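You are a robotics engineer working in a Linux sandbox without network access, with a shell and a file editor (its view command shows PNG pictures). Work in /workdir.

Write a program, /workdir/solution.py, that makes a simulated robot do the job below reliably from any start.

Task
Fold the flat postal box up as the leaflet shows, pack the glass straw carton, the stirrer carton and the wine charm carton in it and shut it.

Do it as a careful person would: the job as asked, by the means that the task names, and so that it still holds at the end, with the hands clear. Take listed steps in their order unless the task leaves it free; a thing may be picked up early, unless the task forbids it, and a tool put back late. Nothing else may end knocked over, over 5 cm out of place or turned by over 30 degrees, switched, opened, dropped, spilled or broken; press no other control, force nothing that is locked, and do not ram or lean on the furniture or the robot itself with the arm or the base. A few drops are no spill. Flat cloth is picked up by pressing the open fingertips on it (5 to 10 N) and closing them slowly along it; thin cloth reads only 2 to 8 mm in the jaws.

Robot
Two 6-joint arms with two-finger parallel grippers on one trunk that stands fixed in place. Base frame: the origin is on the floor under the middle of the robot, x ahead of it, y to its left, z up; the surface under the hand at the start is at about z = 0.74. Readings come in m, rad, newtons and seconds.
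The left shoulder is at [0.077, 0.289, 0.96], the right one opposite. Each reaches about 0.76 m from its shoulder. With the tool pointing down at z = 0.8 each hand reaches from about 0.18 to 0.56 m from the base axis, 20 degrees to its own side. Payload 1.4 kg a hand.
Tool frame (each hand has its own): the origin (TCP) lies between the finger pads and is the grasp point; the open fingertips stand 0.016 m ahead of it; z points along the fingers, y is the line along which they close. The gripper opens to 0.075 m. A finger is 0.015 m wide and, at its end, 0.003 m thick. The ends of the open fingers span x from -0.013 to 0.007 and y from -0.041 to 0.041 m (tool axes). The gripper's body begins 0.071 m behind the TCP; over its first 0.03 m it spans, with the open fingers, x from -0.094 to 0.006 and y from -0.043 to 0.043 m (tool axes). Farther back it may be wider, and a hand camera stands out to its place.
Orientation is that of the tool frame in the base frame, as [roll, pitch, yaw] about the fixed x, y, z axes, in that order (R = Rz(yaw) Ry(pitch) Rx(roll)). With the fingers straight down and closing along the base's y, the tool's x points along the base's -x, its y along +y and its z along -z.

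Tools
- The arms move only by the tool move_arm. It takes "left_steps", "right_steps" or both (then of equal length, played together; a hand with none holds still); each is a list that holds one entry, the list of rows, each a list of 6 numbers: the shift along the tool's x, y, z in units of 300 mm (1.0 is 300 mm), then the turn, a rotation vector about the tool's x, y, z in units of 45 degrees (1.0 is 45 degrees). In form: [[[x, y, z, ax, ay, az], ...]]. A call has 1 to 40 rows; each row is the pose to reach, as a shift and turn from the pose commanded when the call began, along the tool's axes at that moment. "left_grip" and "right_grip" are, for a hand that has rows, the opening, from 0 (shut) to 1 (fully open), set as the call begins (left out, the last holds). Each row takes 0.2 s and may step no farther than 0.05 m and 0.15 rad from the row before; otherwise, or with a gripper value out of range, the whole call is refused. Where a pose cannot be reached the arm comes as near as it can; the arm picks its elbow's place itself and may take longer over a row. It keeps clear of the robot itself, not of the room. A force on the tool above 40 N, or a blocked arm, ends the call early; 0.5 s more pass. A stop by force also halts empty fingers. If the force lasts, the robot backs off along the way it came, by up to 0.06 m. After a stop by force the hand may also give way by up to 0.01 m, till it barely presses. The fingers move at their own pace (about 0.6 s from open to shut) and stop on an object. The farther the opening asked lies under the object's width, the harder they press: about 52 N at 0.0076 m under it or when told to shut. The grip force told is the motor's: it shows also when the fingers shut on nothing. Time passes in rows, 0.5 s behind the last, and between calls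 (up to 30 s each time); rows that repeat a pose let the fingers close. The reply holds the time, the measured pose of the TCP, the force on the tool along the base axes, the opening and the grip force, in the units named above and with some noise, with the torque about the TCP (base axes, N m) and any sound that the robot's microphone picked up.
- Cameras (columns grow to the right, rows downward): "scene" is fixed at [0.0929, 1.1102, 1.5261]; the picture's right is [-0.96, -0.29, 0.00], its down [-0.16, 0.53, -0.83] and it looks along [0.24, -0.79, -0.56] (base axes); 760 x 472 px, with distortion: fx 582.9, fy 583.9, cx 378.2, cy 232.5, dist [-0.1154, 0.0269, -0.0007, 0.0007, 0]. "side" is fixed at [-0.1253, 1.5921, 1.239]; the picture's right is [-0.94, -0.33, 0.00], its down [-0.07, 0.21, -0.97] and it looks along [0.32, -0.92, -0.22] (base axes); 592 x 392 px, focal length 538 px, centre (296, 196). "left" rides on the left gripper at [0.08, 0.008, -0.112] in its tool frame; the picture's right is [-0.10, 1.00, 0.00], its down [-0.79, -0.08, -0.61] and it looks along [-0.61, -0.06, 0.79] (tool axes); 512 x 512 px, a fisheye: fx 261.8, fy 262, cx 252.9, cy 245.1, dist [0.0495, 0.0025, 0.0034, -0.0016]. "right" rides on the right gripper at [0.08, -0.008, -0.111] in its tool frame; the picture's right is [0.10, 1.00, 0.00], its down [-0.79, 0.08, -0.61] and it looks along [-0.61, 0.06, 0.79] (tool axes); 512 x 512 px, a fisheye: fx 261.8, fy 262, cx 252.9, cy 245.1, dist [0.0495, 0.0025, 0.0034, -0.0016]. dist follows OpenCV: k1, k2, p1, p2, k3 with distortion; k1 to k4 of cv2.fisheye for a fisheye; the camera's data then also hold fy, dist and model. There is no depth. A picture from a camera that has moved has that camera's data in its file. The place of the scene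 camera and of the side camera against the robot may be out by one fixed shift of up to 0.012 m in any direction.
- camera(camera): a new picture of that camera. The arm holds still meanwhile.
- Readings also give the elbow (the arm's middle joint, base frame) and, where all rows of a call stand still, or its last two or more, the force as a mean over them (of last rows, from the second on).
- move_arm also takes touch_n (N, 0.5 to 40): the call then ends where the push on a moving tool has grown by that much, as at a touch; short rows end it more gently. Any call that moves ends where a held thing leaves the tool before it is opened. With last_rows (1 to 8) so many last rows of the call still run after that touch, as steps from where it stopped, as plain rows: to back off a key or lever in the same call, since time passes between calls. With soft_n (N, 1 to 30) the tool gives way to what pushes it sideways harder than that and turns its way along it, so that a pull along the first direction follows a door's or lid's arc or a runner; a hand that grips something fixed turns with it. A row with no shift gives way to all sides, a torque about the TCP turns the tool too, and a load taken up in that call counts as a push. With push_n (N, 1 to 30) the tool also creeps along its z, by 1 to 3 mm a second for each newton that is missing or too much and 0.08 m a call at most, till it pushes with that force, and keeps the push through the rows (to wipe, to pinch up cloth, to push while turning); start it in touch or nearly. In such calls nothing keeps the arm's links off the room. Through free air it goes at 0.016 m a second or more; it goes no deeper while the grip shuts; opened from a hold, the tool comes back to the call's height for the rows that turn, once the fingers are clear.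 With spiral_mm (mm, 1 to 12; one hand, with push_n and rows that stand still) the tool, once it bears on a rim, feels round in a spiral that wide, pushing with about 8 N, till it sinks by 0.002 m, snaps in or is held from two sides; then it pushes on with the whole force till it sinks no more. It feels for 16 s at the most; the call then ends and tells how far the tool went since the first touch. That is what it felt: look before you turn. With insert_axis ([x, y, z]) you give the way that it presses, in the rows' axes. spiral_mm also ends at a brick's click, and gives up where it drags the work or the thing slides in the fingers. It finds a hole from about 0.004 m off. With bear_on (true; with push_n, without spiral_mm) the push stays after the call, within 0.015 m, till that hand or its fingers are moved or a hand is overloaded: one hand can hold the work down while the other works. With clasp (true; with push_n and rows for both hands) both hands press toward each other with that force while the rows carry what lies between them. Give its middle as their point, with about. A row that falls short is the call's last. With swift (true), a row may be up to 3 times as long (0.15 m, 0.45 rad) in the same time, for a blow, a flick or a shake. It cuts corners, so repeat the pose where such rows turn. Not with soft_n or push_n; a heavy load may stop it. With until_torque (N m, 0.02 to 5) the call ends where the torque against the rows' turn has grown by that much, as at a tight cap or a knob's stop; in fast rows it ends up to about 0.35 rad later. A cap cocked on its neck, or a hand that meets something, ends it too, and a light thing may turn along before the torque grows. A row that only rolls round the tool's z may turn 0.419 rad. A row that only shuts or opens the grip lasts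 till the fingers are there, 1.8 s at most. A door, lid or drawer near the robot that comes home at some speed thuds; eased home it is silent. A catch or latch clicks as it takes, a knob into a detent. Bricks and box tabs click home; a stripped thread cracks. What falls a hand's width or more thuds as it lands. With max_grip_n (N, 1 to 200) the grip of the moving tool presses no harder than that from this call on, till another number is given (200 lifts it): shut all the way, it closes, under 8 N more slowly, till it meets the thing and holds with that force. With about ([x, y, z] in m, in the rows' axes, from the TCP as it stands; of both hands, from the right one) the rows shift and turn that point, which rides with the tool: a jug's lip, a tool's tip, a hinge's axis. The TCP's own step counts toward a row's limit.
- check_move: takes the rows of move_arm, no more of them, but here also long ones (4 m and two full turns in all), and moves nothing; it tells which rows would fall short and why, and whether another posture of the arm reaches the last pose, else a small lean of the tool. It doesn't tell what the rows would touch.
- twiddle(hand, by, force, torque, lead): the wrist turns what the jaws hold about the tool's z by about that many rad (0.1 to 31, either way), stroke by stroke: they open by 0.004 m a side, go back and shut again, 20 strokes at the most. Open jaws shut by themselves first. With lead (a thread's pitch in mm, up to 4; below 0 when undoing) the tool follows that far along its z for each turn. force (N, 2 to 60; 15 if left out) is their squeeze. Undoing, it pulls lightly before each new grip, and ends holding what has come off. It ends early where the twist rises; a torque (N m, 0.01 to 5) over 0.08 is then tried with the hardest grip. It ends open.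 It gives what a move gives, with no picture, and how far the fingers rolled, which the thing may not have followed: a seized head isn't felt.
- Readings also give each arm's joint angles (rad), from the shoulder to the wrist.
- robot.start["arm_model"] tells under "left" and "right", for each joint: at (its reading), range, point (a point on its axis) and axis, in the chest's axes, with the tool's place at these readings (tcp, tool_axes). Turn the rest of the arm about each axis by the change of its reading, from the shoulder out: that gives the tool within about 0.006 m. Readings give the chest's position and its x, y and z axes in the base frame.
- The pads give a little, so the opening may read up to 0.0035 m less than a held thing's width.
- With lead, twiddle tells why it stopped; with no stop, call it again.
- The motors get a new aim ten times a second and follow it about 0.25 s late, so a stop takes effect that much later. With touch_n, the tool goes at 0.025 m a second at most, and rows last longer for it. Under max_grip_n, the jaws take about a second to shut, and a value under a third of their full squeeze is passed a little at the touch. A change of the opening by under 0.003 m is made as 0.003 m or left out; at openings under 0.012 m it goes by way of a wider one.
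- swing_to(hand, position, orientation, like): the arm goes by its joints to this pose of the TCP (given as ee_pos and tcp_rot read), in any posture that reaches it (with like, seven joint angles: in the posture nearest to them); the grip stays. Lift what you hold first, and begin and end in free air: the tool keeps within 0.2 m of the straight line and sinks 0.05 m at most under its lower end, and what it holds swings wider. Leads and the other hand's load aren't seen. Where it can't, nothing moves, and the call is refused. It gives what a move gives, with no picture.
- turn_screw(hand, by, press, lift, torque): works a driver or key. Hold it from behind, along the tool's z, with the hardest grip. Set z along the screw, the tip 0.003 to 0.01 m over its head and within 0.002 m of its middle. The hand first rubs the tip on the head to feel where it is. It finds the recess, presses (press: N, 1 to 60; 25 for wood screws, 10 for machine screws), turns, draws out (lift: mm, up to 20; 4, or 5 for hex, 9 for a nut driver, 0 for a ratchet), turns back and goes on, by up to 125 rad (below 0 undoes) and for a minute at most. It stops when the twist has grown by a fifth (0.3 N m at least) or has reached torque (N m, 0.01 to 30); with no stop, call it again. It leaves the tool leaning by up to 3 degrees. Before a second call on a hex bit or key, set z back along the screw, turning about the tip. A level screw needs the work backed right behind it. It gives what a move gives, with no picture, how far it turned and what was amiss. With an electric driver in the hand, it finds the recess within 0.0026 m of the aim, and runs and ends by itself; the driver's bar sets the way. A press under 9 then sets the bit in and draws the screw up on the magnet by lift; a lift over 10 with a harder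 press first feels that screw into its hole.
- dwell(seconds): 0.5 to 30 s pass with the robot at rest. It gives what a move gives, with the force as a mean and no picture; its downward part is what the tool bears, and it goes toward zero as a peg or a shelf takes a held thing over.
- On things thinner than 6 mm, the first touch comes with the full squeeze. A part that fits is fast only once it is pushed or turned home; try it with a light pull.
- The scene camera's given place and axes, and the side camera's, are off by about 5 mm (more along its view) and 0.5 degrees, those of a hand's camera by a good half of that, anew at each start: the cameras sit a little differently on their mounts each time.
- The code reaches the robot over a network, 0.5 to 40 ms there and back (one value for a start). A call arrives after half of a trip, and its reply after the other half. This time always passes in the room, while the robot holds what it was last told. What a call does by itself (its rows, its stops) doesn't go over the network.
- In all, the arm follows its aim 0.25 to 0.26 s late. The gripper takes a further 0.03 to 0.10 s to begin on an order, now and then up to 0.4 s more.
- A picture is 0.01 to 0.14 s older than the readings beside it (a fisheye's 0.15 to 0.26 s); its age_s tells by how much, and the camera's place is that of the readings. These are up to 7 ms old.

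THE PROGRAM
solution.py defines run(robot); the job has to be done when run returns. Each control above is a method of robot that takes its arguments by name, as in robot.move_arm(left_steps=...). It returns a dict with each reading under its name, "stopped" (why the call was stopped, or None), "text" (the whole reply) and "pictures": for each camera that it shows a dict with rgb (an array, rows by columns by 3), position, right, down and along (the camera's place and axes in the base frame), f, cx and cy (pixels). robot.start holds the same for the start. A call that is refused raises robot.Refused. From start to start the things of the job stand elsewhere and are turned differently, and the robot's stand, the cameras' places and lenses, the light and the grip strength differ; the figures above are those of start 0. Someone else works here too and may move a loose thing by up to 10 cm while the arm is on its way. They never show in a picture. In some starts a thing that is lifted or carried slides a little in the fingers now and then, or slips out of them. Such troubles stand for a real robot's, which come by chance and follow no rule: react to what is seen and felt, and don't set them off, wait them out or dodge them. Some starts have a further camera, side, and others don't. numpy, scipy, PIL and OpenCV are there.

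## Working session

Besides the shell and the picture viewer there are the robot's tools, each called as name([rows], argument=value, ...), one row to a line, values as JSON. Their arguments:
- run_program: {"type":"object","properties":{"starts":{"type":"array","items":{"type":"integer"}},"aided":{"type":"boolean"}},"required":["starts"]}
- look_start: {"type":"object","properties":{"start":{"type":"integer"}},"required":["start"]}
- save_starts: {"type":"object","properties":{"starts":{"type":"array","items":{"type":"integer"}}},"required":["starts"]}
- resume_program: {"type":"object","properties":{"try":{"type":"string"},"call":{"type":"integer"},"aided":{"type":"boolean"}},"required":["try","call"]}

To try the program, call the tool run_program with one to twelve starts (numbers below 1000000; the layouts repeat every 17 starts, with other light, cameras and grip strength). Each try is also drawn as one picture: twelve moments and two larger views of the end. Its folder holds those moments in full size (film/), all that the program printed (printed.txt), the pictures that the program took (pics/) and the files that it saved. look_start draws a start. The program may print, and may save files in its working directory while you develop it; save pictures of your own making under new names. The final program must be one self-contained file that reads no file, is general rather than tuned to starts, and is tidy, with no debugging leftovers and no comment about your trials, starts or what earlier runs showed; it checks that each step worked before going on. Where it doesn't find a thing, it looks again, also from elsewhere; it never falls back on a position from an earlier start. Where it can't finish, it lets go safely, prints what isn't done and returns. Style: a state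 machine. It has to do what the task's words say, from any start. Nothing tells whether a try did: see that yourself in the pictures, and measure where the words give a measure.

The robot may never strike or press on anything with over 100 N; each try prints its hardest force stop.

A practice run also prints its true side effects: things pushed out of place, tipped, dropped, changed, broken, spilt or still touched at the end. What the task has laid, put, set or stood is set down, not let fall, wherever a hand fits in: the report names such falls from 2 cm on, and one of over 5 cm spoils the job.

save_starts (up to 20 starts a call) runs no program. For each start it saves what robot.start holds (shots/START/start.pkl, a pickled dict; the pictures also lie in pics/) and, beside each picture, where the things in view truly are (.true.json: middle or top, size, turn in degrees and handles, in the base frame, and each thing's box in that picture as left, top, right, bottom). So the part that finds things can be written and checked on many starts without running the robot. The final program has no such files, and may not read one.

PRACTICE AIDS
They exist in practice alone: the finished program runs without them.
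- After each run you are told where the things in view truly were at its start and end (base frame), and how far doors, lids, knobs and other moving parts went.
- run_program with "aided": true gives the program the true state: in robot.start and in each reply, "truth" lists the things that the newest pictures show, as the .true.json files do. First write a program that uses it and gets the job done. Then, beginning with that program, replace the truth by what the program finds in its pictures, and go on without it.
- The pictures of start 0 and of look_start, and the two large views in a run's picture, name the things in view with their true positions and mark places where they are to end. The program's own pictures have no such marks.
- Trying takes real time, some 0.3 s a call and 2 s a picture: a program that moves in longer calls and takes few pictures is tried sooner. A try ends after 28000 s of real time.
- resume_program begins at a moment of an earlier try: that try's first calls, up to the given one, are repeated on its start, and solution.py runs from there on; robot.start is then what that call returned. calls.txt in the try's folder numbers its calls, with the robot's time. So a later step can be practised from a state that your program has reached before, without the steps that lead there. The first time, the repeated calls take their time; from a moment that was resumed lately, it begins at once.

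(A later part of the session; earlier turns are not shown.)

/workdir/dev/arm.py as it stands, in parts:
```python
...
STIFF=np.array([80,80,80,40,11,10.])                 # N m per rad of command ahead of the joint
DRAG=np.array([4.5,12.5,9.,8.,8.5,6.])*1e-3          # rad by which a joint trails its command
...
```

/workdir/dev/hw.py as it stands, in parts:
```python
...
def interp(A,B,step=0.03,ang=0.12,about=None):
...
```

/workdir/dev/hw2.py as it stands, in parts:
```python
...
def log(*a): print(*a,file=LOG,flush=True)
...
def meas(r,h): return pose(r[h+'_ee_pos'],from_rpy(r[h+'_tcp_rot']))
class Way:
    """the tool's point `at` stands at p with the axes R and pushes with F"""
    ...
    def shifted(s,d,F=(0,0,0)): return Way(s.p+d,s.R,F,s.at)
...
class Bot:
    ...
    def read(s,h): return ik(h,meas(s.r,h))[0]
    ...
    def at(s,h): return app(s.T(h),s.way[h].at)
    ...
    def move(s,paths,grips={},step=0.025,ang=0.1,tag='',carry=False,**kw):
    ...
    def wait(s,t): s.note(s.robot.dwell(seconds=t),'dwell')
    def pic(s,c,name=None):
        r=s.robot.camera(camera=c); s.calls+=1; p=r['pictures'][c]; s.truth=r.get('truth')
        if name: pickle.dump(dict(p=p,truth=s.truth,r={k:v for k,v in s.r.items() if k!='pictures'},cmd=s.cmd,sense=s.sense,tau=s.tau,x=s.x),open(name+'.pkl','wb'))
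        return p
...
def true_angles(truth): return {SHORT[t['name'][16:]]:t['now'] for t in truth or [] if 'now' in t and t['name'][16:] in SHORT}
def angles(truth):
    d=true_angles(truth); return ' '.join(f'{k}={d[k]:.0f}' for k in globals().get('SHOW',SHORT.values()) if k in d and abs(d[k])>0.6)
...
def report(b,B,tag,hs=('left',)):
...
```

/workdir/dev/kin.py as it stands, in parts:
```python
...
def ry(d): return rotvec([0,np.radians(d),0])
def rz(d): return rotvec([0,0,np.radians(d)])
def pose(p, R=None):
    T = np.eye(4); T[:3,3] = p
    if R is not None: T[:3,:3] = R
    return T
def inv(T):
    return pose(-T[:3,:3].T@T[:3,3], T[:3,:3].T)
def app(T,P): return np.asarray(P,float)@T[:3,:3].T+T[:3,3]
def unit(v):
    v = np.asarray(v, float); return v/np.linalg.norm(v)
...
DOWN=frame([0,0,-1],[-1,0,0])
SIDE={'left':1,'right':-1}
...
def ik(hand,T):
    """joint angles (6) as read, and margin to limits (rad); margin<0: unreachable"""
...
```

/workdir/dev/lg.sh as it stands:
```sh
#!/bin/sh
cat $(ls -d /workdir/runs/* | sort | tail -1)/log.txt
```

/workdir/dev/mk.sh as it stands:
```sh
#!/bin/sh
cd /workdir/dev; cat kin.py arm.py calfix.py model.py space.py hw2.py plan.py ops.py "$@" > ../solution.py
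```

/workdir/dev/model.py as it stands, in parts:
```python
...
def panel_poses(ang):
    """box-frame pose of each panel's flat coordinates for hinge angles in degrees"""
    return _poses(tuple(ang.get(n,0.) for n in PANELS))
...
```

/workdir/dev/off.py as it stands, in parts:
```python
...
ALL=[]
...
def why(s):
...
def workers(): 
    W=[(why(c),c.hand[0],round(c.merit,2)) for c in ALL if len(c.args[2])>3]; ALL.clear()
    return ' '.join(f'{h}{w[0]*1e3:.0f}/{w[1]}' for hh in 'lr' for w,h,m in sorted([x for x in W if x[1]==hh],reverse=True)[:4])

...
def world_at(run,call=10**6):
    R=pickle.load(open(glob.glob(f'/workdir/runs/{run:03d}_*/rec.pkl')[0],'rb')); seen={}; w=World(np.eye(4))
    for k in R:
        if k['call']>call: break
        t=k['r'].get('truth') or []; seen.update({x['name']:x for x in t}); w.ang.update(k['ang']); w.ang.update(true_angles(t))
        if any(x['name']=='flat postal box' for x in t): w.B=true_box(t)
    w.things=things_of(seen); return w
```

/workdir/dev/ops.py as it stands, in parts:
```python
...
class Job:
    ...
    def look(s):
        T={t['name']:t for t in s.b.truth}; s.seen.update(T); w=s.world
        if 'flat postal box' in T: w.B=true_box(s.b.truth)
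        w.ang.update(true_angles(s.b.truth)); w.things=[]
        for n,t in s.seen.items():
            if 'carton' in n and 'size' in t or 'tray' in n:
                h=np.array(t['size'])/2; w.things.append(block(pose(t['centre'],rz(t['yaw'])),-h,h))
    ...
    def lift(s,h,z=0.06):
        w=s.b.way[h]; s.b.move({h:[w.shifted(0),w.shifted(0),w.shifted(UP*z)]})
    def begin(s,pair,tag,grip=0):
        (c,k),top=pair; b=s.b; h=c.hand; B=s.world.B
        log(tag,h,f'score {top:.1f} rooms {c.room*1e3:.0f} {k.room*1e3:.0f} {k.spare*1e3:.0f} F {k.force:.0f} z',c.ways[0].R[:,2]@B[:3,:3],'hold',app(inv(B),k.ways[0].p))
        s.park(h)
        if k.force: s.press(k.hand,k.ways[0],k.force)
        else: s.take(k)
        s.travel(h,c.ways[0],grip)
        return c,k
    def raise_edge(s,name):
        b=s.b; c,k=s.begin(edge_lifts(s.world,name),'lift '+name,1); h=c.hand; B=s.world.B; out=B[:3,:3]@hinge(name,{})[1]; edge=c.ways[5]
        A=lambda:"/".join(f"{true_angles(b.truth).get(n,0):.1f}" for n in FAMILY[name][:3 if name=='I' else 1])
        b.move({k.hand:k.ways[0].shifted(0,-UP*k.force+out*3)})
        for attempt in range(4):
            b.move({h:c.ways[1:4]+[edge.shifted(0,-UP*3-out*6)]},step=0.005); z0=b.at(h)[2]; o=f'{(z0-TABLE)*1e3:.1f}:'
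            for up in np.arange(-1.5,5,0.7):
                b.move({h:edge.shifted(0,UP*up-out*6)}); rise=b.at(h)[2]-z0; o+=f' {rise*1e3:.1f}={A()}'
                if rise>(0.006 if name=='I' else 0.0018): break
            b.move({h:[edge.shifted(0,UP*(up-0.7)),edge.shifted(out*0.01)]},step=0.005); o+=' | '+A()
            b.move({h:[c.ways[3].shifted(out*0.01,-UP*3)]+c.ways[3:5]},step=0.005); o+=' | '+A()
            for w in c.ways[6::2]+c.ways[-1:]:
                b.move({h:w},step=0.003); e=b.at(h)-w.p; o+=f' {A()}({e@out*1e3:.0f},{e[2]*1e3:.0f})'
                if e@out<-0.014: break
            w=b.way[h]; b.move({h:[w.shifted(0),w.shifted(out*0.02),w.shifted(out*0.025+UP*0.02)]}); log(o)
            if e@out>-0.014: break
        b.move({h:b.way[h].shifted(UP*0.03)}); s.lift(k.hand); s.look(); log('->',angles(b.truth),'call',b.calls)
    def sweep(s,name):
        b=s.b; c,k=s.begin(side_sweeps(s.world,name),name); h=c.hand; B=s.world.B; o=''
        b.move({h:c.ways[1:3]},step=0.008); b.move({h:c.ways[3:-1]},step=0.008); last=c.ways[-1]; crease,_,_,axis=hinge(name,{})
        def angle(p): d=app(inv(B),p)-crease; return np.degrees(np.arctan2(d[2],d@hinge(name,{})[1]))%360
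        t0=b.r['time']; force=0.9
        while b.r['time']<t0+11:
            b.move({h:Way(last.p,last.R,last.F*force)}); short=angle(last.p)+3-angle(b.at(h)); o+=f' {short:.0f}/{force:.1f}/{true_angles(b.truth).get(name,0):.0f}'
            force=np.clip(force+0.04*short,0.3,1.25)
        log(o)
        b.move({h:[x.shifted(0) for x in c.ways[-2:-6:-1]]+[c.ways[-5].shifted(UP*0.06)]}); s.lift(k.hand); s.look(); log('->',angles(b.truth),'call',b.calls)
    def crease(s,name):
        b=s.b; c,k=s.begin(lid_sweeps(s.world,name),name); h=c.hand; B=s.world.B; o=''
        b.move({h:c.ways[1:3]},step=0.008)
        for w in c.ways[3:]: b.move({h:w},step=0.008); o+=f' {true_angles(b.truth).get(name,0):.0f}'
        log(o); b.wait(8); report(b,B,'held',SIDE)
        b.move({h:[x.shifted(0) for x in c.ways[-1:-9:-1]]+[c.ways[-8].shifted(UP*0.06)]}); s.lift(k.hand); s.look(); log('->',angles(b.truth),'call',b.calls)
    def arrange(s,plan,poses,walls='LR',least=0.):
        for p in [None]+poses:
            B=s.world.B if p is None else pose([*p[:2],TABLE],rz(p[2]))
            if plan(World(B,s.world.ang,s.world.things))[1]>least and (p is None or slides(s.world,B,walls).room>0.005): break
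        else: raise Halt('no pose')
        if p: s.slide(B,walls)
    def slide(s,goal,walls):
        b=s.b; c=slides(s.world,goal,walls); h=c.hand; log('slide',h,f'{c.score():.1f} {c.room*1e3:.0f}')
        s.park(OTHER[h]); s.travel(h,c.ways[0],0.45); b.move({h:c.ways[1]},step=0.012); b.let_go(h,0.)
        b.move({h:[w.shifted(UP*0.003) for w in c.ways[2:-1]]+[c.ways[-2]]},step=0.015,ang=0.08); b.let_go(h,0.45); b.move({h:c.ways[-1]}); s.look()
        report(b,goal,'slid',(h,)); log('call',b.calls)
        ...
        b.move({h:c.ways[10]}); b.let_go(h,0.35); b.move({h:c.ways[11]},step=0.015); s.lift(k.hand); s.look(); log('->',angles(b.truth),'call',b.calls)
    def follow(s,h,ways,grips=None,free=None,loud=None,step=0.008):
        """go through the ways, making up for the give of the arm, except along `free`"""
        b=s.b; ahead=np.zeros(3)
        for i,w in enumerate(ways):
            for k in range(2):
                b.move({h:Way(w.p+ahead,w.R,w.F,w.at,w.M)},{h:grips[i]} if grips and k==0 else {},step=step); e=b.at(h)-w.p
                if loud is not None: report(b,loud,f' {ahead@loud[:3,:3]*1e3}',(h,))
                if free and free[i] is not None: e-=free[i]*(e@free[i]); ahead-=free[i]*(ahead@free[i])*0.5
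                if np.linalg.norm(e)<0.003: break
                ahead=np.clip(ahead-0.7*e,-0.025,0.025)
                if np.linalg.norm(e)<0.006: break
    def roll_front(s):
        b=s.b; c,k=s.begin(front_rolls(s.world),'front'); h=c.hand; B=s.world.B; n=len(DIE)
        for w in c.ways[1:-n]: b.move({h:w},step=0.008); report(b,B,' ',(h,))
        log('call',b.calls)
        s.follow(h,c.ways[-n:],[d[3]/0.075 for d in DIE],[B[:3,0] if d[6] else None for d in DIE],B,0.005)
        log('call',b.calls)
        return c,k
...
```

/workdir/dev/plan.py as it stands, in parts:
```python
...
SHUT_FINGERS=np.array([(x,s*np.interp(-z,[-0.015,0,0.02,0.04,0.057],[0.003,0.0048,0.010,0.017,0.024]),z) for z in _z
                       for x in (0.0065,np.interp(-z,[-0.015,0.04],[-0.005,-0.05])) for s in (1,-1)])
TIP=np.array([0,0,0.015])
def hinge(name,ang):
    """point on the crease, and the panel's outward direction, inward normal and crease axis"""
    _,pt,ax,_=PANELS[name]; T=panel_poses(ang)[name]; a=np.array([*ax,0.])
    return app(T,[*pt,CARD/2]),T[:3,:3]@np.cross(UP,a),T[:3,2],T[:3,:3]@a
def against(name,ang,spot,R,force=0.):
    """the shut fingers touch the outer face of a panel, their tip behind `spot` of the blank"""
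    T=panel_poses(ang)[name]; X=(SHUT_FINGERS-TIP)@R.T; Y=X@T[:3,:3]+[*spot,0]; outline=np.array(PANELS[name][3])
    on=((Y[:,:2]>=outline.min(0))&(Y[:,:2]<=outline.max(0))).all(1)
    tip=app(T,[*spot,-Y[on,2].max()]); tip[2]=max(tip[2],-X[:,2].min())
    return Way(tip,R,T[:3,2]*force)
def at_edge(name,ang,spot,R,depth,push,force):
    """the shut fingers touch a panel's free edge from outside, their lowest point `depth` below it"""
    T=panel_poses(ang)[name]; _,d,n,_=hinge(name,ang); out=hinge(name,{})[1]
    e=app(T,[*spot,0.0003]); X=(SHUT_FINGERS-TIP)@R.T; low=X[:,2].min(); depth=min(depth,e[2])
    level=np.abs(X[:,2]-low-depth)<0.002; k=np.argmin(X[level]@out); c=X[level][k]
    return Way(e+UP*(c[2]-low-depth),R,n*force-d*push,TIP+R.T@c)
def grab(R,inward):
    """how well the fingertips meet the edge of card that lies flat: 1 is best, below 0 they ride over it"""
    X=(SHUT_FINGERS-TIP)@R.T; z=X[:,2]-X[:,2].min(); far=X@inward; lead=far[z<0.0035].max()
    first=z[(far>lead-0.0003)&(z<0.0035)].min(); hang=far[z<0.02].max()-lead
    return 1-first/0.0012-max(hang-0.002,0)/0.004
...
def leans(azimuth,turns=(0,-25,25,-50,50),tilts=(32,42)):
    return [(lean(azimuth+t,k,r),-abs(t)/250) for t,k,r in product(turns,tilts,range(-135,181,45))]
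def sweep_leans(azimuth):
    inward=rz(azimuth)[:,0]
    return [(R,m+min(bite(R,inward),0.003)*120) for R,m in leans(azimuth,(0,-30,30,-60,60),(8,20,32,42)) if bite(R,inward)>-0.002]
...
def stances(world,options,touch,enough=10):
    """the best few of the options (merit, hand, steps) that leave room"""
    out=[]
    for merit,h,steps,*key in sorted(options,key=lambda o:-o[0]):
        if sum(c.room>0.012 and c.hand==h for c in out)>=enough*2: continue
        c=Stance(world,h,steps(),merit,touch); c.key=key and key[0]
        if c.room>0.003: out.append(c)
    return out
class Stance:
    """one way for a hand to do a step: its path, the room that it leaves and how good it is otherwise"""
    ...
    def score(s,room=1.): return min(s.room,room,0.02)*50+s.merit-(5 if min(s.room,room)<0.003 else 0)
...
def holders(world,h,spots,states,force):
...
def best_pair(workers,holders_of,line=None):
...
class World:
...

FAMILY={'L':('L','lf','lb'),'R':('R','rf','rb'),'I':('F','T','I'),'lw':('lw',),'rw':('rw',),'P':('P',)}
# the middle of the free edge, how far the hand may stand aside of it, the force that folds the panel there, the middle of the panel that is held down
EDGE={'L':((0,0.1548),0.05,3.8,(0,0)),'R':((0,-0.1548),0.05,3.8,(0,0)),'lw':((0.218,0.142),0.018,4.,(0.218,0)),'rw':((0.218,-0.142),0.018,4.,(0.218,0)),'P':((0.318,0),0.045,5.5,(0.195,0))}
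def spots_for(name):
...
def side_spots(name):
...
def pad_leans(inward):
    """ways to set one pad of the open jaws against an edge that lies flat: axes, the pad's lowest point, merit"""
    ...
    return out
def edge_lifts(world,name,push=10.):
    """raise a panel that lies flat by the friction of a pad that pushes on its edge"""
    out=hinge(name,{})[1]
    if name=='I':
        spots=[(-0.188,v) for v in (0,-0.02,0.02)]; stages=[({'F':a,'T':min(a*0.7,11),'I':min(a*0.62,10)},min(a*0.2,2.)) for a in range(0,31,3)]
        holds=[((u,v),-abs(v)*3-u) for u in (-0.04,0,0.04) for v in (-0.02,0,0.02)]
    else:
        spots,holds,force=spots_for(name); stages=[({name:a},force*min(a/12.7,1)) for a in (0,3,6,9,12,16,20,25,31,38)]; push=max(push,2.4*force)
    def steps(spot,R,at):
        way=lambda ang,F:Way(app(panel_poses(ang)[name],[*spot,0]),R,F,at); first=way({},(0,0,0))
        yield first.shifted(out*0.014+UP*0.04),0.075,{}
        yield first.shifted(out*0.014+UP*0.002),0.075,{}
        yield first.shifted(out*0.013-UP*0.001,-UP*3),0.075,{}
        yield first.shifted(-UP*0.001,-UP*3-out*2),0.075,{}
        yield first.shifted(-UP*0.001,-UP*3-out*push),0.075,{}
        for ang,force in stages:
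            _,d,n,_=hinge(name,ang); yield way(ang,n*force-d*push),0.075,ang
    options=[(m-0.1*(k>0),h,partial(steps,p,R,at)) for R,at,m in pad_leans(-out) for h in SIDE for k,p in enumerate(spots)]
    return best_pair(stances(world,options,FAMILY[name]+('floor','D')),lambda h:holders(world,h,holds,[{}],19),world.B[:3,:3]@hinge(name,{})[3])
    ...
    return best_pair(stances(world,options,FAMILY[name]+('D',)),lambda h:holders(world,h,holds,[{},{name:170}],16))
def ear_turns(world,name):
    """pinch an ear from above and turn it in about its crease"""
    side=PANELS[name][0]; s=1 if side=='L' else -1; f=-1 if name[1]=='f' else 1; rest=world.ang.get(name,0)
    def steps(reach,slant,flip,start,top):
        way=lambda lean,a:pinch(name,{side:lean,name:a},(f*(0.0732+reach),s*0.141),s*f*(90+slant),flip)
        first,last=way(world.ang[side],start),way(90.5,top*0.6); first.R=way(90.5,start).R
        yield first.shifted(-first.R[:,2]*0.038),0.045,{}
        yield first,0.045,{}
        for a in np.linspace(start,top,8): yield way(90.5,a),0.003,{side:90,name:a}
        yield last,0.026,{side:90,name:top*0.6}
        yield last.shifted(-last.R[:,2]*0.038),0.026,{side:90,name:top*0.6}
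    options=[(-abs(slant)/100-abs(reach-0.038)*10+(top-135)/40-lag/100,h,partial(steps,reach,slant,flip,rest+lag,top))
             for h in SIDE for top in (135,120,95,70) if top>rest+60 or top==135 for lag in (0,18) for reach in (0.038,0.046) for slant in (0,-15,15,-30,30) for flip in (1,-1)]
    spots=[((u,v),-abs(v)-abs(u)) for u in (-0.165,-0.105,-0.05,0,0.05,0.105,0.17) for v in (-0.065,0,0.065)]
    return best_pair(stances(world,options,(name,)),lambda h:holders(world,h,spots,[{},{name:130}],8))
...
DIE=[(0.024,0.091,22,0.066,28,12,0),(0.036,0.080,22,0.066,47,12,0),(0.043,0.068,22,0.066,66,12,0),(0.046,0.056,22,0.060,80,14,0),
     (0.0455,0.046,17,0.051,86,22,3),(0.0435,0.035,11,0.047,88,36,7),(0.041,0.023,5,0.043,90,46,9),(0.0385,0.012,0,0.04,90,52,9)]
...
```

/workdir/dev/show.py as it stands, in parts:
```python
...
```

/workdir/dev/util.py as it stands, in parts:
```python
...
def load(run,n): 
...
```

```bash
cd /workdir/dev; python3 - <<'E'
s=open('plan.py').read()
a=s.index("def edge_lifts"); b=s.index("def ear_turns")
new='''LID=[{'B':0.68*a,'D':min(0.4*a,11+0.1*a)} for a in (0,2,4,7,10,14,19,25,32,40,50,60,70,80,90,100,112,125)]
def edge_lifts(world,name):
    """raise a panel that lies flat by the friction of a pad that pushes on its edge"""
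    out=hinge(name,{})[1]; push=13.
    if name=='I':
        spots=[(-0.188,v) for v in (0,-0.02,0.02)]; stages=[({'F':a,'T':min(a*0.7,11),'I':min(a*0.62,10)},min(a*0.2,2.)) for a in (0,1.2,2.5,5,8,12,17,23,30)]
        holds=[((u,v),-abs(v)*3-u) for u in (-0.04,0,0.04) for v in (-0.02,0,0.02)]; push=10.
    elif name=='D':
        spots=[(0.2745,v) for v in (0,-0.04,0.04)]; stages=[(a,min(a['B']*0.12,1.5)) for a in LID]
        holds=[((u,v),-abs(v)*3+u) for u in (-0.04,-0.01,0.02) for v in (-0.04,0,0.04)]; push=4.5
    else:
        spots,holds,force=spots_for(name); stages=[({name:a},force*min(a/12.7,1)) for a in (0,4,8,13,18,24,31,39)]
    def steps(spot,R,at):
        way=lambda ang,F:Way(app(panel_poses(ang)[name],[*spot,0]),R,F,at); first=way({},(0,0,0))
        yield first.shifted(out*0.014+UP*0.05),0.075,{}
        yield first.shifted(out*0.014+UP*0.002),0.075,{}
        for ang,force in stages:
            _,d,n,_=hinge(name,ang); yield way(ang,n*force-d*push*np.interp(d[2],[0.6,0.9],[1,0.3])),0.075,ang
    options=[(m-0.1*(k>0),h,partial(steps,p,R,at)) for R,at,m in pad_leans(-out) for h in SIDE for k,p in enumerate(spots)]
    return best_pair(stances(world,options,FAMILY[name]+('floor','D')),lambda h:holders(world,h,holds,[{},stages[-1][0]],min(19,2*push)),world.B[:3,:3]@hinge(name,{})[3])
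def behind(name,ang,spot,R,force):
    """the shut fingers touch a rising panel from outside, their tips 12 mm below its free edge"""
    T=panel_poses(ang)[name]; _,d,n,_=hinge(name,ang); out=hinge(name,{})[1]
    if d@out<0: return against(name,ang,np.array(spot)-out[:2]*0.012,R,force)
    edge=app(T,[*spot,0]); X=(SHUT_FINGERS-TIP)@R.T; z=max(edge[2]-0.012,0)-X[:,2].min(); below=edge[2]-z-X[:,2]
    need=np.where(below>=0,-below*(d@out)/max(d[2],0.05)-X@out,-1); k=need.argmax()
    return Way(edge+out*need[k]+UP*(z-edge[2])+X[k],R,n*force-d*np.interp(d[2],[0.35,0.8],[5,0]),TIP+R.T@X[k])
def fold_steps(name,spot,R,rest,stages):
    """get behind the free edge of a panel that rests at the angles `rest`, and push it through the stages"""
    out=hinge(name,{})[1]; total=lambda ang:sum(ang.values())
    first=behind(name,rest,spot,R,0); back=(out if total(rest)<90 else -hinge(name,rest)[2])*0.015
    yield first.shifted(back+UP*0.05),0,{}
    yield first.shifted(back),0,{}
    yield first,0,{}
    for ang,force in stages:
        if total(ang)>total(rest)+5: yield behind(name,ang,spot,R,force*min((total(ang)-total(rest))/14,1)),0,ang
def sweeps(world,name):
    rest={name:world.ang.get(name,0)}; spots,holds,force=spots_for(name); _,out,_,axis=hinge(name,{})
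    stages=[({name:a},force) for a in (20,30,42,55,68,82,96,110,124,136)]
    if name in 'LR': stages+=[({name:143},11),({name:149},20)]; holds=side_spots(name)
    else:
        stages+=[({name:a},force) for a in (148,160,171)]
        holds=[(np.array(EDGE[name][3])+axis[:2]*a-out[:2]*d,-3*d) for a in (-0.06,-0.03,0,0.03) for d in ((0,0.02) if name=='P' else (0,0.02,0.045))]
    options=[(m-0.1*(k>0),h,partial(fold_steps,name,p,R,rest,stages)) for R,m in sweep_leans(np.degrees(np.arctan2(-out[1],-out[0]))) for h in SIDE for k,p in enumerate(spots)]
    return best_pair(stances(world,options,FAMILY[name]+('D',)),lambda h:holders(world,h,holds,[{},stages[-1][0]],16))
def lid_shuts(world):
    rest={k:world.ang[k] for k in 'BD'}
    stages=[({'B':b,'D':d},2.) for b,d in ((62,18),(72,22),(80,27),(84,36),(85,46),(85,56),(85,64),(85,71),(86,76),(87,81),(88,85),(89,89))]
    options=[(m-abs(v)*3,h,partial(fold_steps,'D',(0.262,v),R,rest,stages)) for R,m in leans(180,(0,-30,30,-60,60),(8,20,32,42)) for h in SIDE for v in (0,-0.04,0.04)]
    return best_pair(stances(world,options,('D','P')),lambda h:rim_holders(world,h,[{'B':85,'D':30}],10))
def rim_holders(world,h,states,force):
    out=[]
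    for v,az,tilt,roll in product((-0.06,0,0.06),(-90,-45,0,45,90),(20,35),(0,90,180,270)):
        R=rz(az)@ry(-tilt)@rz(roll-az)@DOWN
        c=Stance(world,h,[(Way([-0.0725,v,0.057],R),0,a) for a in states],-tilt/200-abs(v)*3,('F','T','I','lf','rf')); c.force=force
        if c.room>0: out.append(c)
    return out
'''
s=s[:a]+new+s[b:]
s=s.replace("'P':('P',)}","'P':('P',),'D':('B','D','P')}").replace("'lw':((0.218,0.142),0.018,4.,","'lw':((0.218,0.142),0.018,4.6,").replace("'rw':((0.218,-0.142),0.018,4.,","'rw':((0.218,-0.142),0.018,4.6,")
a=s.index("def at_edge"); b=s.index("def grab"); s=s[:a]+s[b:]
open('plan.py','w').write(s)

s=open('ops.py').read()
a=s.index("    def raise_edge"); b=s.index("    def arrange")
new='''    def raise_edge(s,name):
        b=s.b; c,k=s.begin(edge_lifts(s.world,name),'lift '+name,1); h=c.hand; B=s.world.B; out=B[:3,:3]@hinge(name,{})[1]; edge=c.ways[2]; push=-edge.F@out
        b.move({k.hand:k.ways[0].shifted(0,-UP*k.force+out*push*0.4)}); s.watch=FAMILY[name][:3 if name in 'ID' else 1]; near=c.ways[1]; primed=name=='D'
        for attempt in range(5):
            b.move({h:[near,near.shifted(-UP*0.002,-UP*4),edge.shifted(0,-UP*4-out*4),edge.shifted(0,-UP*7-out*4),edge.shifted(0,-UP*7-out*push)]},step=0.005)
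            off=b.at(h)-edge.p; s.trace=f'seat {off@out*1e3:.1f} {off[2]*1e3:.1f} {s.now()}:'
            ways=[w.shifted(off,w.F) for w in (c.ways[3:] if primed else c.ways[3:5])]
            held=off@out>-0.012 and s.follow(h,ways,free=[unit(w.F-UP*w.F[2]) for w in ways],step=0.004,tolerance=0.002+0.002*primed,slip=0.012)
            here=b.at(h); away=Way(here+out*0.015+UP*0.004,edge.R,at=edge.at)
            if name=='D' and held: b.wait(3); b.move({h:[w.shifted(0) for w in ways[-2:-5:-1]]}); away=b.way[h].shifted(out*0.025)
            b.way[h]=b.way[h].shifted(0); b.move({h:away}); log(s.trace,'|',s.now())
            if held and primed: break
            primed=primed or held; b.move({h:near.shifted(UP*0.012)})
        b.move({h:b.way[h].shifted(UP*0.04)}); s.lift(k.hand); s.look(); log('->',angles(b.truth),'call',b.calls)
    def now(s): return "/".join(f"{true_angles(s.b.truth).get(n,np.nan):.0f}" for n in s.watch)
    def sweep(s,name):
        b=s.b; c,k=s.begin(sweeps(s.world,name),name); h=c.hand; B=s.world.B; s.trace=''; s.watch=[name]; last=c.ways[-1]; crease,_,_,axis=hinge(name,{})
        b.move({h:c.ways[1:3]},step=0.008); s.follow(h,c.ways[3:-2 if name in 'LR' else None]); log(s.trace); o=''
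        def angle(p): d=app(inv(B),p)-crease; return np.degrees(np.arctan2(d[2],d@hinge(name,{})[1]))%360
        t0=b.r['time']; force=0.9
        if name in 'LR': b.move({h:c.ways[-2]},step=0.008)
        else: b.wait(6)
        while name in 'LR' and b.r['time']<t0+11:
            b.move({h:Way(last.p,last.R,last.F*force)}); short=angle(last.p)+3-angle(b.at(h)); o+=f' {short:.0f}/{force:.1f}/{true_angles(b.truth).get(name,0):.0f}'
            force=np.clip(force+0.04*short,0.3,1.25)
        log(o); n=5 if name in 'LR' else 7
        b.move({h:[x.shifted(0) for x in c.ways[-2:-n-1:-1]]+[c.ways[-n].shifted(UP*0.06)]}); s.lift(k.hand); s.look(); log('->',angles(b.truth),'call',b.calls)
    def shut(s):
        b=s.b; c,k=s.begin(lid_shuts(s.world),'shut'); h=c.hand; B=s.world.B; s.trace=''; s.watch=['B','D','lw','rw','P']
        b.move({h:c.ways[1:3]},step=0.008); s.follow(h,c.ways[3:-7]); log(s.trace,'call',b.calls); s.trace=''
        w=b.way[k.hand]; b.move({k.hand:[w.shifted(0),w.shifted(UP*0.01),w.shifted(UP*0.02-B[:3,0]*0.07)]})
        for w in c.ways[-7:]: s.follow(h,[w]); report(b,B,' ',(h,))
        log('call',b.calls); b.move({h:w.shifted(0,-UP*12)}); b.wait(3); report(b,B,'pressed',(h,)); b.pic('scene','a'); s.lift(h); b.wait(5); report(b,B,'free',(h,)); b.pic('scene','b')
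'''
s=s[:a]+new+s[b:]
a=s.index("    def follow"); b=s.index("    def roll_front")
new='''    def follow(s,h,ways,grips=None,free=None,step=0.008,tolerance=0.004,slip=1.):
        """go through the ways, making up for the give of the arm, except along `free`"""
        b=s.b; ahead=np.zeros(3)
        for i,w in enumerate(ways):
            for k in range(5):
                b.move({h:Way(w.p+ahead,w.R,w.F,w.at,w.M)},{h:grips[i]} if grips and k==0 else {},step=step); e=b.at(h)-w.p
                s.trace+=f' {"." if k else ""}{s.now()}({np.linalg.norm(e)*1e3:.0f},{np.linalg.norm(ahead)*1e3:.0f})'
                if free and free[i] is not None:
                    if e@free[i]>slip: return False
                    e-=free[i]*(e@free[i]); ahead-=free[i]*(ahead@free[i])*0.5
                ahead-=0.7*e; ahead*=min(1,0.025/np.linalg.norm(ahead))
                if np.linalg.norm(e)<tolerance+0.001*k: break
        return True
'''
s=s[:a]+new+s[b:]
s=s.replace("if d[6] else None for d in DIE],B,0.005)","if d[6] else None for d in DIE],0.005)")
open('ops.py','w').write(s)
E
cat > t6.py <<'E'
from off import *
import sys,time
w0=world_at(44,326); w0.ang.update(rf=90,lw=100,rw=100)
for x,y,a in eval(sys.argv[1]):
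    o=f'{x} {y} {a}:'; t=time.time()
    w=World(pose([x,y,TABLE],rz(a)),w0.ang,w0.things)
    p,s=edge_lifts(w,'D'); o+=f' | lid {p[0].hand[0] if p else "-"} {s:.1f} F{p[1].force if p else 0:.0f} {workers()}'
    w.ang.update(B=48,D=12)
    p,s=lid_shuts(w); o+=f' | shut {p[0].hand[0] if p else "-"} {s:.1f} {workers() if s<0 else ""}'; ALL.clear()
    print(o,f'{time.time()-t:.0f}s',flush=True)
E
(python3 t6.py "[(0.41,0.10,90),(0.36,0.10,70),(0.42,0.16,90)]" > /tmp/a.txt &
python3 t6.py "[(0.46,0.10,110),(0.48,0.12,135),(0.52,0.14,160),(0.44,0.10,135)]" > /tmp/b.txt; wait); cat /tmp/a.txt /tmp/b.txt
```

```text
0.41 0.1 90: | lid l -1.8 F9 l38/P2:b36 l38/P2:b36 l38/P2:b36 l38/P2:b36 r-123/ik0:Jreach r-133/ik0:Jreach r-145/ik0:Jreach r-146/ik0:Jreach | shut l 1.6  4s
0.36 0.1 70: | lid l -2.0 F9 l38/P2:b36 l38/P2:b36 l38/P2:b36 l38/P2:b36 r-183/ik0:Jreach r-183/ik0:Jreach r-185/ik0:Jreach r-195/ik0:Jreach | shut l 1.7  4s
0.42 0.16 90: | lid l -1.6 F9 l38/P2:b36 l38/P2:b36 l38/P2:b36 l38/P2:b36 r-183/ik0:Jreach r-194/ik0:Jreach r-205/ik0:Jreach r-206/ik0:Jreach | shut l 1.7  4s
0.46 0.1 110: | lid l -1.8 F9 l37/P2:b36 l36/P2:b36 l36/P2:b36 l34/lw2:b41 r-64/ik0:Jreach r-79/ik19:J6 r-81/ik19:J6 r-85/ik19:J6 | shut l 1.6  4s
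0.48 0.12 135: | lid l -2.4 F9 l31/P2:b41 l26/ik19:Jreach l25/slab0 l23/lw2:b41 r-17/ik0:Jreach r-19/ik0:Jreach r-41/slab0 r-52/ik0:Jreach | shut l 1.6  5s
0.52 0.14 160: | lid - -99.0 F0 l18/ik19:J4 l17/ik19:J4 l14/ik19:J4 l13/ik19:Jreach r-29/ik19:Jreach r-39/ik19:Jreach r-52/ik19:Jreach r-62/ik19:Jreach | shut - -99.0 l35/I14:b0 l34/I14:b1 l34/I14:b0 l33/I14:b0 r32/I14:b3 r30/I14:b3 r30/I14:b3 r30/I14:b3 9s
0.44 0.1 135: | lid l -4.2 F9 l23/rw2:b15 l23/ik19:J4 l18/ik19:J4 l17/slab1 r-21/ik0:Jreach r-27/slab0 r-29/slab0 r-31/ik0:Jreach | shut l 1.6  4s
```

```bash
cd /workdir/dev; sed -i 's/for a in (0,2,4,7,10,14,19,25,32,40,50,60,70,80,90,100,112,125)\]/for a in (0,2,4,7,10,14,19,25,32,40,50,60,72,84,96,108)]/' plan.py; cat > t8.py <<'E'
from off import *
w0=world_at(44,326); w0.ang.update(rf=90,lw=100,rw=100)
w=World(pose([0.44,0.10,TABLE],rz(100)),w0.ang,w0.things)
(c,k),s=edge_lifts(w,'D'); print(s,c.score(),c.merit,k.score(),k.merit,k.room,k.spare,why(k),app(inv(w.B),k.ways[0].p),k.ways[0].R[:,2])
E
python3 t8.py
```

```text
0.9254998886472409 0.75 -0.25 0.17549988864724353 -0.13 0.00610999777294487 0.008579386872595279 (np.float64(0.00610999777294487), 'T0:b27') [-0.04   0.     0.001] [ 0.0109  0.3088 -0.9511]
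```

```bash
cd /workdir/dev; sed -i 's/for u in (-0.04,-0.01,0.02) for v in (-0.04,0,0.04)\]; push=4.5/for u in (-0.03,-0.01,0.01,0.03) for v in (-0.04,0,0.04)]; push=4.5/' plan.py; cat > e1.py <<'E'
START='0'; RESUME=(44,333); SHOW=('T','B','D','lw','rw','P')
def experiment(b):
    j=Job(b); j.look(); w=j.world; w.ang['rf']=90
    for n in ('lw','rw'): j.raise_edge(n); j.sweep(n)
    j.slide(pose([0.44,0.10,TABLE],rz(100)),'LR')
    j.raise_edge('D'); j.shut()
E
./mk.sh e1.py
```

```text
(no output)
```

resume_program(try="044_start0", call=333, aided=true)

```text
start 0: the program ran to its end; ended at 1016 s after 231 calls; force stops 0; side effects: none; picture: runs/045_start0/film.png
truly, at the start (base frame, m): flat postal box middle [0.393, 0.166, 0.741], turned -92.0 degrees; glass straw carton middle [0.25, -0.158, 0.753], turned 71.0 degrees; flat postal box inside top [0.395, 0.166, 0.743], turned -92.0 degrees; stirrer carton middle [0.319, -0.185, 0.753], turned 68.0 degrees; wine charm carton middle [0.387, -0.213, 0.754], turned 65.0 degrees; white order tray middle [0.319, -0.185, 0.746], turned 68.0 degrees; flat postal box front wall middle [0.29, 0.169, 0.741], turned to -0.0 degrees (shut 90.0, open 0.0); flat postal box wall top middle [0.26, 0.17, 0.741], turned to -0.0 degrees (shut 90.0, open 0.0); flat postal box right front ear middle [0.287, 0.041, 0.741], turned to -0.0 degrees (shut 90.0, open 0.0); flat postal box inner wall middle [0.231, 0.171, 0.741], turned to 0.0 degrees (shut 90.0, open 0.0); flat postal box right side middle [0.39, 0.038, 0.741], turned to 0.0 degrees (shut 90.0, open 0.0); flat postal box left front ear middle [0.295, 0.297, 0.741], turned to -0.0 degrees (shut 90.0, open 0.0); flat postal box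 back wall middle [0.497, 0.162, 0.741], turned to -0.0 degrees (shut 90.0, open 0.0); flat postal box left side middle [0.397, 0.294, 0.741], turned to 0.0 degrees (shut 90.0, open 0.0); flat postal box right back ear middle [0.492, 0.035, 0.741], turned to 0.0 degrees (shut 90.0, open 0.0); flat postal box left back ear middle [0.5, 0.29, 0.741], turned to 0.0 degrees (shut 90.0, open 0.0)
truly, at the end (base frame, m): flat postal box middle [0.453, 0.1, 0.741], turned 5.0 degrees; glass straw carton middle [0.25, -0.158, 0.753], turned 71.0 degrees; flat postal box inside top [0.453, 0.101, 0.743], turned 5.0 degrees; stirrer carton middle [0.319, -0.185, 0.753], turned 68.0 degrees; wine charm carton middle [0.387, -0.213, 0.754], turned 65.0 degrees; flat postal box wall top middle [0.459, 0.027, 0.795], turned to 80.0 degrees (shut 90.0, open 0.0); flat postal box inner wall middle [0.458, 0.03, 0.77], turned to 99.1 degrees (shut 90.0, open 0.0); flat postal box front wall middle [0.459, 0.023, 0.768], turned to 89.5 degrees (shut 90.0, open 0.0); flat postal box left side middle [0.351, 0.091, 0.768], turned to 88.8 degrees (shut 90.0, open 0.0); flat postal box right side middle [0.554, 0.108, 0.768], turned to 88.8 degrees (shut 90.0, open 0.0); flat postal box left back ear middle [0.373, 0.173, 0.769], turned to 78.6 degrees (shut 90.0, open 0.0); flat postal box right back ear middle [0.519, 0.186, 0.769], turned to 76.2 degrees (shut 90.0, open 0.0); flat postal box back wall middle [0.444, 0.203, 0.741], turned to 0.0 degrees (shut 90.0, open 0.0); white order tray middle [0.319, -0.185, 0.746], turned 68.0 degrees; flat postal box lid middle [0.437, 0.29, 0.778], turned to 30.5 degrees (shut 90.0, open 0.0); flat postal box right lid wing middle [0.531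, 0.291, 0.797], turned to 100.9 degrees (shut 90.0, open 0.0)
truly, parts that move: flat postal box front wall turns from 90 (shut) to 0 (open) degrees: -0 at the start, -0 to 90.5 on the way, 89.5 at the end; flat postal box wall top turns from 90 (shut) to 0 (open) degrees: -0 at the start, -0 to 80.7 on the way, 80 at the end; flat postal box right front ear turns from 90 (shut) to 0 (open) degrees: -0 at the start, -0 to -0 on the way, -0 at the end; flat postal box inner wall turns from 90 (shut) to 0 (open) degrees: 0 at the start, 0 to 99.1 on the way, 99.1 at the end; flat postal box right side turns from 90 (shut) to 0 (open) degrees: 0 at the start, 0 to 88.9 on the way, 88.8 at the end; flat postal box left front ear turns from 90 (shut) to 0 (open) degrees: -0 at the start, -0 to 90.5 on the way, 89.6 at the end; flat postal box back wall turns from 90 (shut) to 0 (open) degrees: -0 at the start, -0.5 to 10.4 on the way, 0 at the end; flat postal box left side turns from 90 (shut) to 0 (open) degrees: 0 at the start, 0 to 89 on the way, 88.8 at the end
```

```bash
cd /workdir/dev; ./lg.sh
```

```text
lift lw right score 1.7 rooms 22 38 27 F 19 z [ 0.     -0.0698 -0.9976] hold [ 0.2   -0.02   0.001]
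seat 3.7 1.0 0: 12(5,0) .10(3,4) .10(3,6) 10(1,8) | 0
seat 3.8 1.0 0: 0(51,0) | 0
seat 3.9 0.7 0: 11(4,0) .8(2,3) 11(1,4) 0(42,5) | 0
seat 4.2 0.6 0: 0(46,0) | 0
seat 4.2 0.4 0: 11(5,0) .11(5,4) 9(1,7) 0(51,8) | 0
-> T=80 P=103 call 370
lw right score 1.7 rooms 19 28 27 F 16 z [ 0.265  -0.4589 -0.848 ] hold [ 0.158 -0.02   0.001]
 0(29,0) .0(15,20) .0(11,25) .0(11,25) .0(12,25) 0(3,25) 0(2,25) 0(2,25) 0(4,25) 0(4,25) 0(5,22) .0(7,19) .0(2,15) 0(1,15) 0(11,14) .0(3,6) 0(8,5) .0(3,5) 0(8,6) .0(3,10) 0(7,12) .0(2,16) 0(3,18)

-> T=80 P=103 call 402
lift rw left score 1.4 rooms 46 26 17 F 17 z [ 0.      0.0698 -0.9976] hold [0.218 0.02  0.001]
seat -0.1 -1.6 0: 0(3,0) .0(3,2) 2(4,4) .4(2,6) | 1
( ached as far as the arm can: row 2 (row 2: the arm would meet the other arm; short by 0.003 m and 0.017 rad)'] )
( roached as far as the arm can: row 1 (row 1: the arm would meet the other arm; short by 0.004 m and 0.0 rad)'] )
( roached as far as the arm can: row 1 (row 1: the arm would meet the other arm; short by 0.004 m and 0.0 rad)'] )
seat 0.4 -1.6 1: 1(3,0) 1(5,2) .5(2,5) 12(1,6) 15(2,7) 23(0,8) 28(2,8) 31(6,9) .31(6,13) .31(6,17) | 11
-> T=80 rw=11 P=103 call 428
rw left score 2.2 rooms 32 26 32 F 16 z [ 0.      0.5299 -0.848 ] hold [0.218 0.    0.001]
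 11(8,0) .12(7,5) .12(7,10) .12(6,15) 20(7,20) .20(7,25) .20(7,25) .20(7,25) 30(9,25) .30(8,25) .30(8,25) .30(8,25) .30(8,25) 44(8,25) .44(8,25) .44(8,25) .44(8,25) .44(8,25) 70(5,25) .74(7,25) .71(7,23) .70(7,21) 82(5,21) .84(3,23) 100(5,21) .99(4,18) 110(2,17) 124(2,16) 136(2,15) 149(2,16) 159(2,16) 170(2,16)

-> T=80 rw=101 P=103 call 469
slide left 0.8 27
slid t=881 | l (22 103 68) e(1 0 -16) F(7 4 15) g34 | box 6 -1 2 1 0 T=80
call 476
lift D left score 0.8 rooms 23 14 6 F 9 z [-0.0698 -0.     -0.9976] hold [-0.01   0.04   0.001]
seat 11.2 -2.2 0/-0/103: 0/-0/103(6,0) .0/-0/103(5,4) .0/-0/103(10,8) 1/1/103(13,11) | 0/0/103
seat 13.3 -2.0 0/-0/103: 0/-0/103(6,0) .0/-0/103(5,4) .0/-0/103(7,8) 0/-0/103(15,11) | 0/-0/103
seat 13.6 -2.0 0/-0/103: 0/-0/103(6,0) .0/-0/103(6,4) .0/-0/103(8,8) 0/-0/103(14,11) | 0/-0/103
seat 11.7 -2.0 0/-0/103: 0/-0/103(6,0) .0/-0/103(6,4) .0/-0/103(10,8) 1/1/103(12,11) .1/1/103(12,14) 3/3/103(11,15) 5/4/103(11,15) 8/7/103(11,16) 10/9/103(11,16) 0/-0/103(19,16) | 0/-0/103
seat 13.4 -2.3 0/-0/103: 0/-0/103(6,0) .0/-0/103(6,4) .0/-0/103(8,8) 0/-0/103(14,11) | 0/-0/103
-> T=80 rw=101 P=103 call 524
shut left score 1.6 rooms 34 39 36 F 10 z [-0.5299  0.     -0.848 ] hold [-0.0725  0.06    0.057 ]
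 -0/31/0/101/103(13,0) .-0/31/0/101/103(4,9) -0/31/nan/nan/103(1,12) -0/31/nan/nan/103(4,12) -0/31/nan/nan/103(3,14) -0/31/nan/101/nan(3,15) call 536
  t=983 | l (-10 -1 130) e(1 3 -21) F(3 3 4) g0 | box -9 -11 2 -6 0 T=80 D=31
  t=986 | l (-22 -1 116) e(0 2 -22) F(5 3 5) g0 | box -9 -11 2 -6 0 T=80 D=31
  t=990 | l (-27 -0 101) e(2 3 -23) F(4 3 4) g0 | box -9 -11 2 -6 0 T=80 D=31
  t=993 | l (-34 -1 91) e(3 2 -24) F(3 3 3) g0 | box -9 -11 2 -6 0 T=80 D=31
  t=996 | l (-37 -2 79) e(6 2 -25) F(3 2 4) g0 | box -9 -11 2 -6 0 T=80 D=31
  t=999 | l (-41 -1 69) e(5 3 -25) F(3 2 4) g0 | box -9 -11 2 -6 0 T=80 D=31
  t=1003 | l (-43 0 59) e(5 3 -26) F(4 2 4) g0 | box -9 -11 2 -6 0 T=80 D=31
call 558
pressed t=1008 | l (-14 11 5) e(28 11 -56) F(3 2 3) g0 | box -9 -11 1 -6 0 T=80 D=30
free t=1016 | l (-40 -2 104) e(3 -2 -17) F(2 2 3) g0 | box -9 -11 1 -6 0 T=80 D=30
calls 564
```

```bash
cd /workdir/dev; python3 - <<'E'
from off import *
R=pickle.load(open(glob.glob('/workdir/runs/045_*/rec.pkl')[0],'rb'))
h='left'
for k in R:
    if k['call'] in (403,410,431,436,441,446,470,471,472,473,474,475,476,477,478,480,482,484,530,540,550,564):
        r=k['r']; q=ik(h,meas(r,h))[0]; qc=ik(h,k['cmd'][h])[0]
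        print(k['call'],k['tag'],'q',np.round(np.array(r[h+'_joint angles'])[[0,1,3,4,5,6]],2),'err',np.round((qc-q-DRAG*k['sense'][h]-k['tau'][h]/STIFF)*1e3).astype(int),'F',r[h+'_contact_force'],str(r['stopped'] or '')[:40])
E
python3 show.py 45 330 2 film6 film9 a b
```

```text
403  q [-0.26  0.16  1.62  1.31  1.56 -0.25] err [ -9   9 -20  13 -21  -8] F [-2.2, -0.9, -4.0] 
410  q [-0.04  0.56  2.08  0.48  1.48 -0.38] err [-10  -5 -16  36 -14 -17] F [8.0, 10.1, -0.2] 
431  q [-0.27  0.17  1.66  1.28  1.54 -0.26] err [  0   0 -49  45  -6  -3] F [-0.1, 0.3, -2.3] 
436  q [-0.34  0.87  1.64  0.94  1.1  -0.75] err [  6 -10   4  49   7  -8] F [7.9, 10.5, 2.5] 
441  q [-0.33  0.78  1.74  0.85  1.11 -0.75] err [  9 -20   0 133   0   3] F [4.9, 7.9, -0.6] 
446  q [-0.32  0.75  1.74  0.86  1.12 -0.74] err [ 11 -23   5 129 -21   6] F [2.0, 6.2, -1.9] 
470  q [-0.25  0.62  1.71  1.1   1.09 -0.67] err [  0 -22 -18  47  -5  -4] F [0.8, 0.5, -2.6] 
471  q [0.56 0.68 1.62 0.38 1.64 0.18] err [ -1 -29 -21  41  -4   3] F [1.4, 0.5, 1.6] 
472  q [0.54 0.83 1.54 0.3  1.63 0.17] err [  4 -35  -5  34  -3   3] F [-6.4, 3.7, 0.5] 
473 open q [0.54 0.83 1.54 0.3  1.63 0.17] err [  5 -34  -6  37   0   5] F [-3.9, 2.0, 1.9] 
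474  q [ 0.61  0.45  2.23  0.09  1.25 -0.73] err [  2 -45 -13  53  -7  -3] F [0.6, 0.3, 3.6] 
475 open q [ 0.6   0.45  2.23  0.09  1.24 -0.73] err [  6 -46 -13  51   1   3] F [0.7, 0.5, 1.4] 
476  q [ 0.56  0.28  2.24  0.27  1.24 -0.77] err [ -1 -41 -23  59  -8  -6] F [0.1, -0.9, -4.2] 
477  q [-0.27  0.17  1.65  1.29  1.55 -0.25] err [ -8  -3 -41  41 -10  -9] F [-5.3, -2.0, -5.3] 
478  q [-0.27  0.17  1.65  1.29  1.55 -0.25] err [ -6  -3 -38  40  -8  -9] F [-0.4, -1.2, -2.0] 
480  q [-0.21  0.47  2.02  0.62  1.48 -0.02] err [ -3 -31 -13  35 -11  -1] F [-0.3, 0.2, 2.6] 
482  q [-0.19  0.58  2.05  0.48  1.49  0.02] err [ 18 -14   6  -2 -31   9] F [-3.8, 8.9, 17.5] 
484  q [-0.2   0.56  2.06  0.48  1.48  0.  ] err [ -8 -31   1  26 -11 -11] F [1.0, 2.1, 0.2] 
530  q [-0.49  0.82  1.72  0.72  1.01 -0.31] err [ 39  -5   9  -4 -14   9] F [-4.7, 11.9, 5.7] 
540  q [0.23 0.56 1.58 0.72 1.03 0.49] err [ -3 -32 -33  43  -4   3] F [-1.2, -1.3, -2.2] 
550  q [0.3  0.7  1.67 0.47 1.07 0.56] err [ -3 -39 -19  36 -22   2] F [-4.6, 1.4, 1.5] 
```

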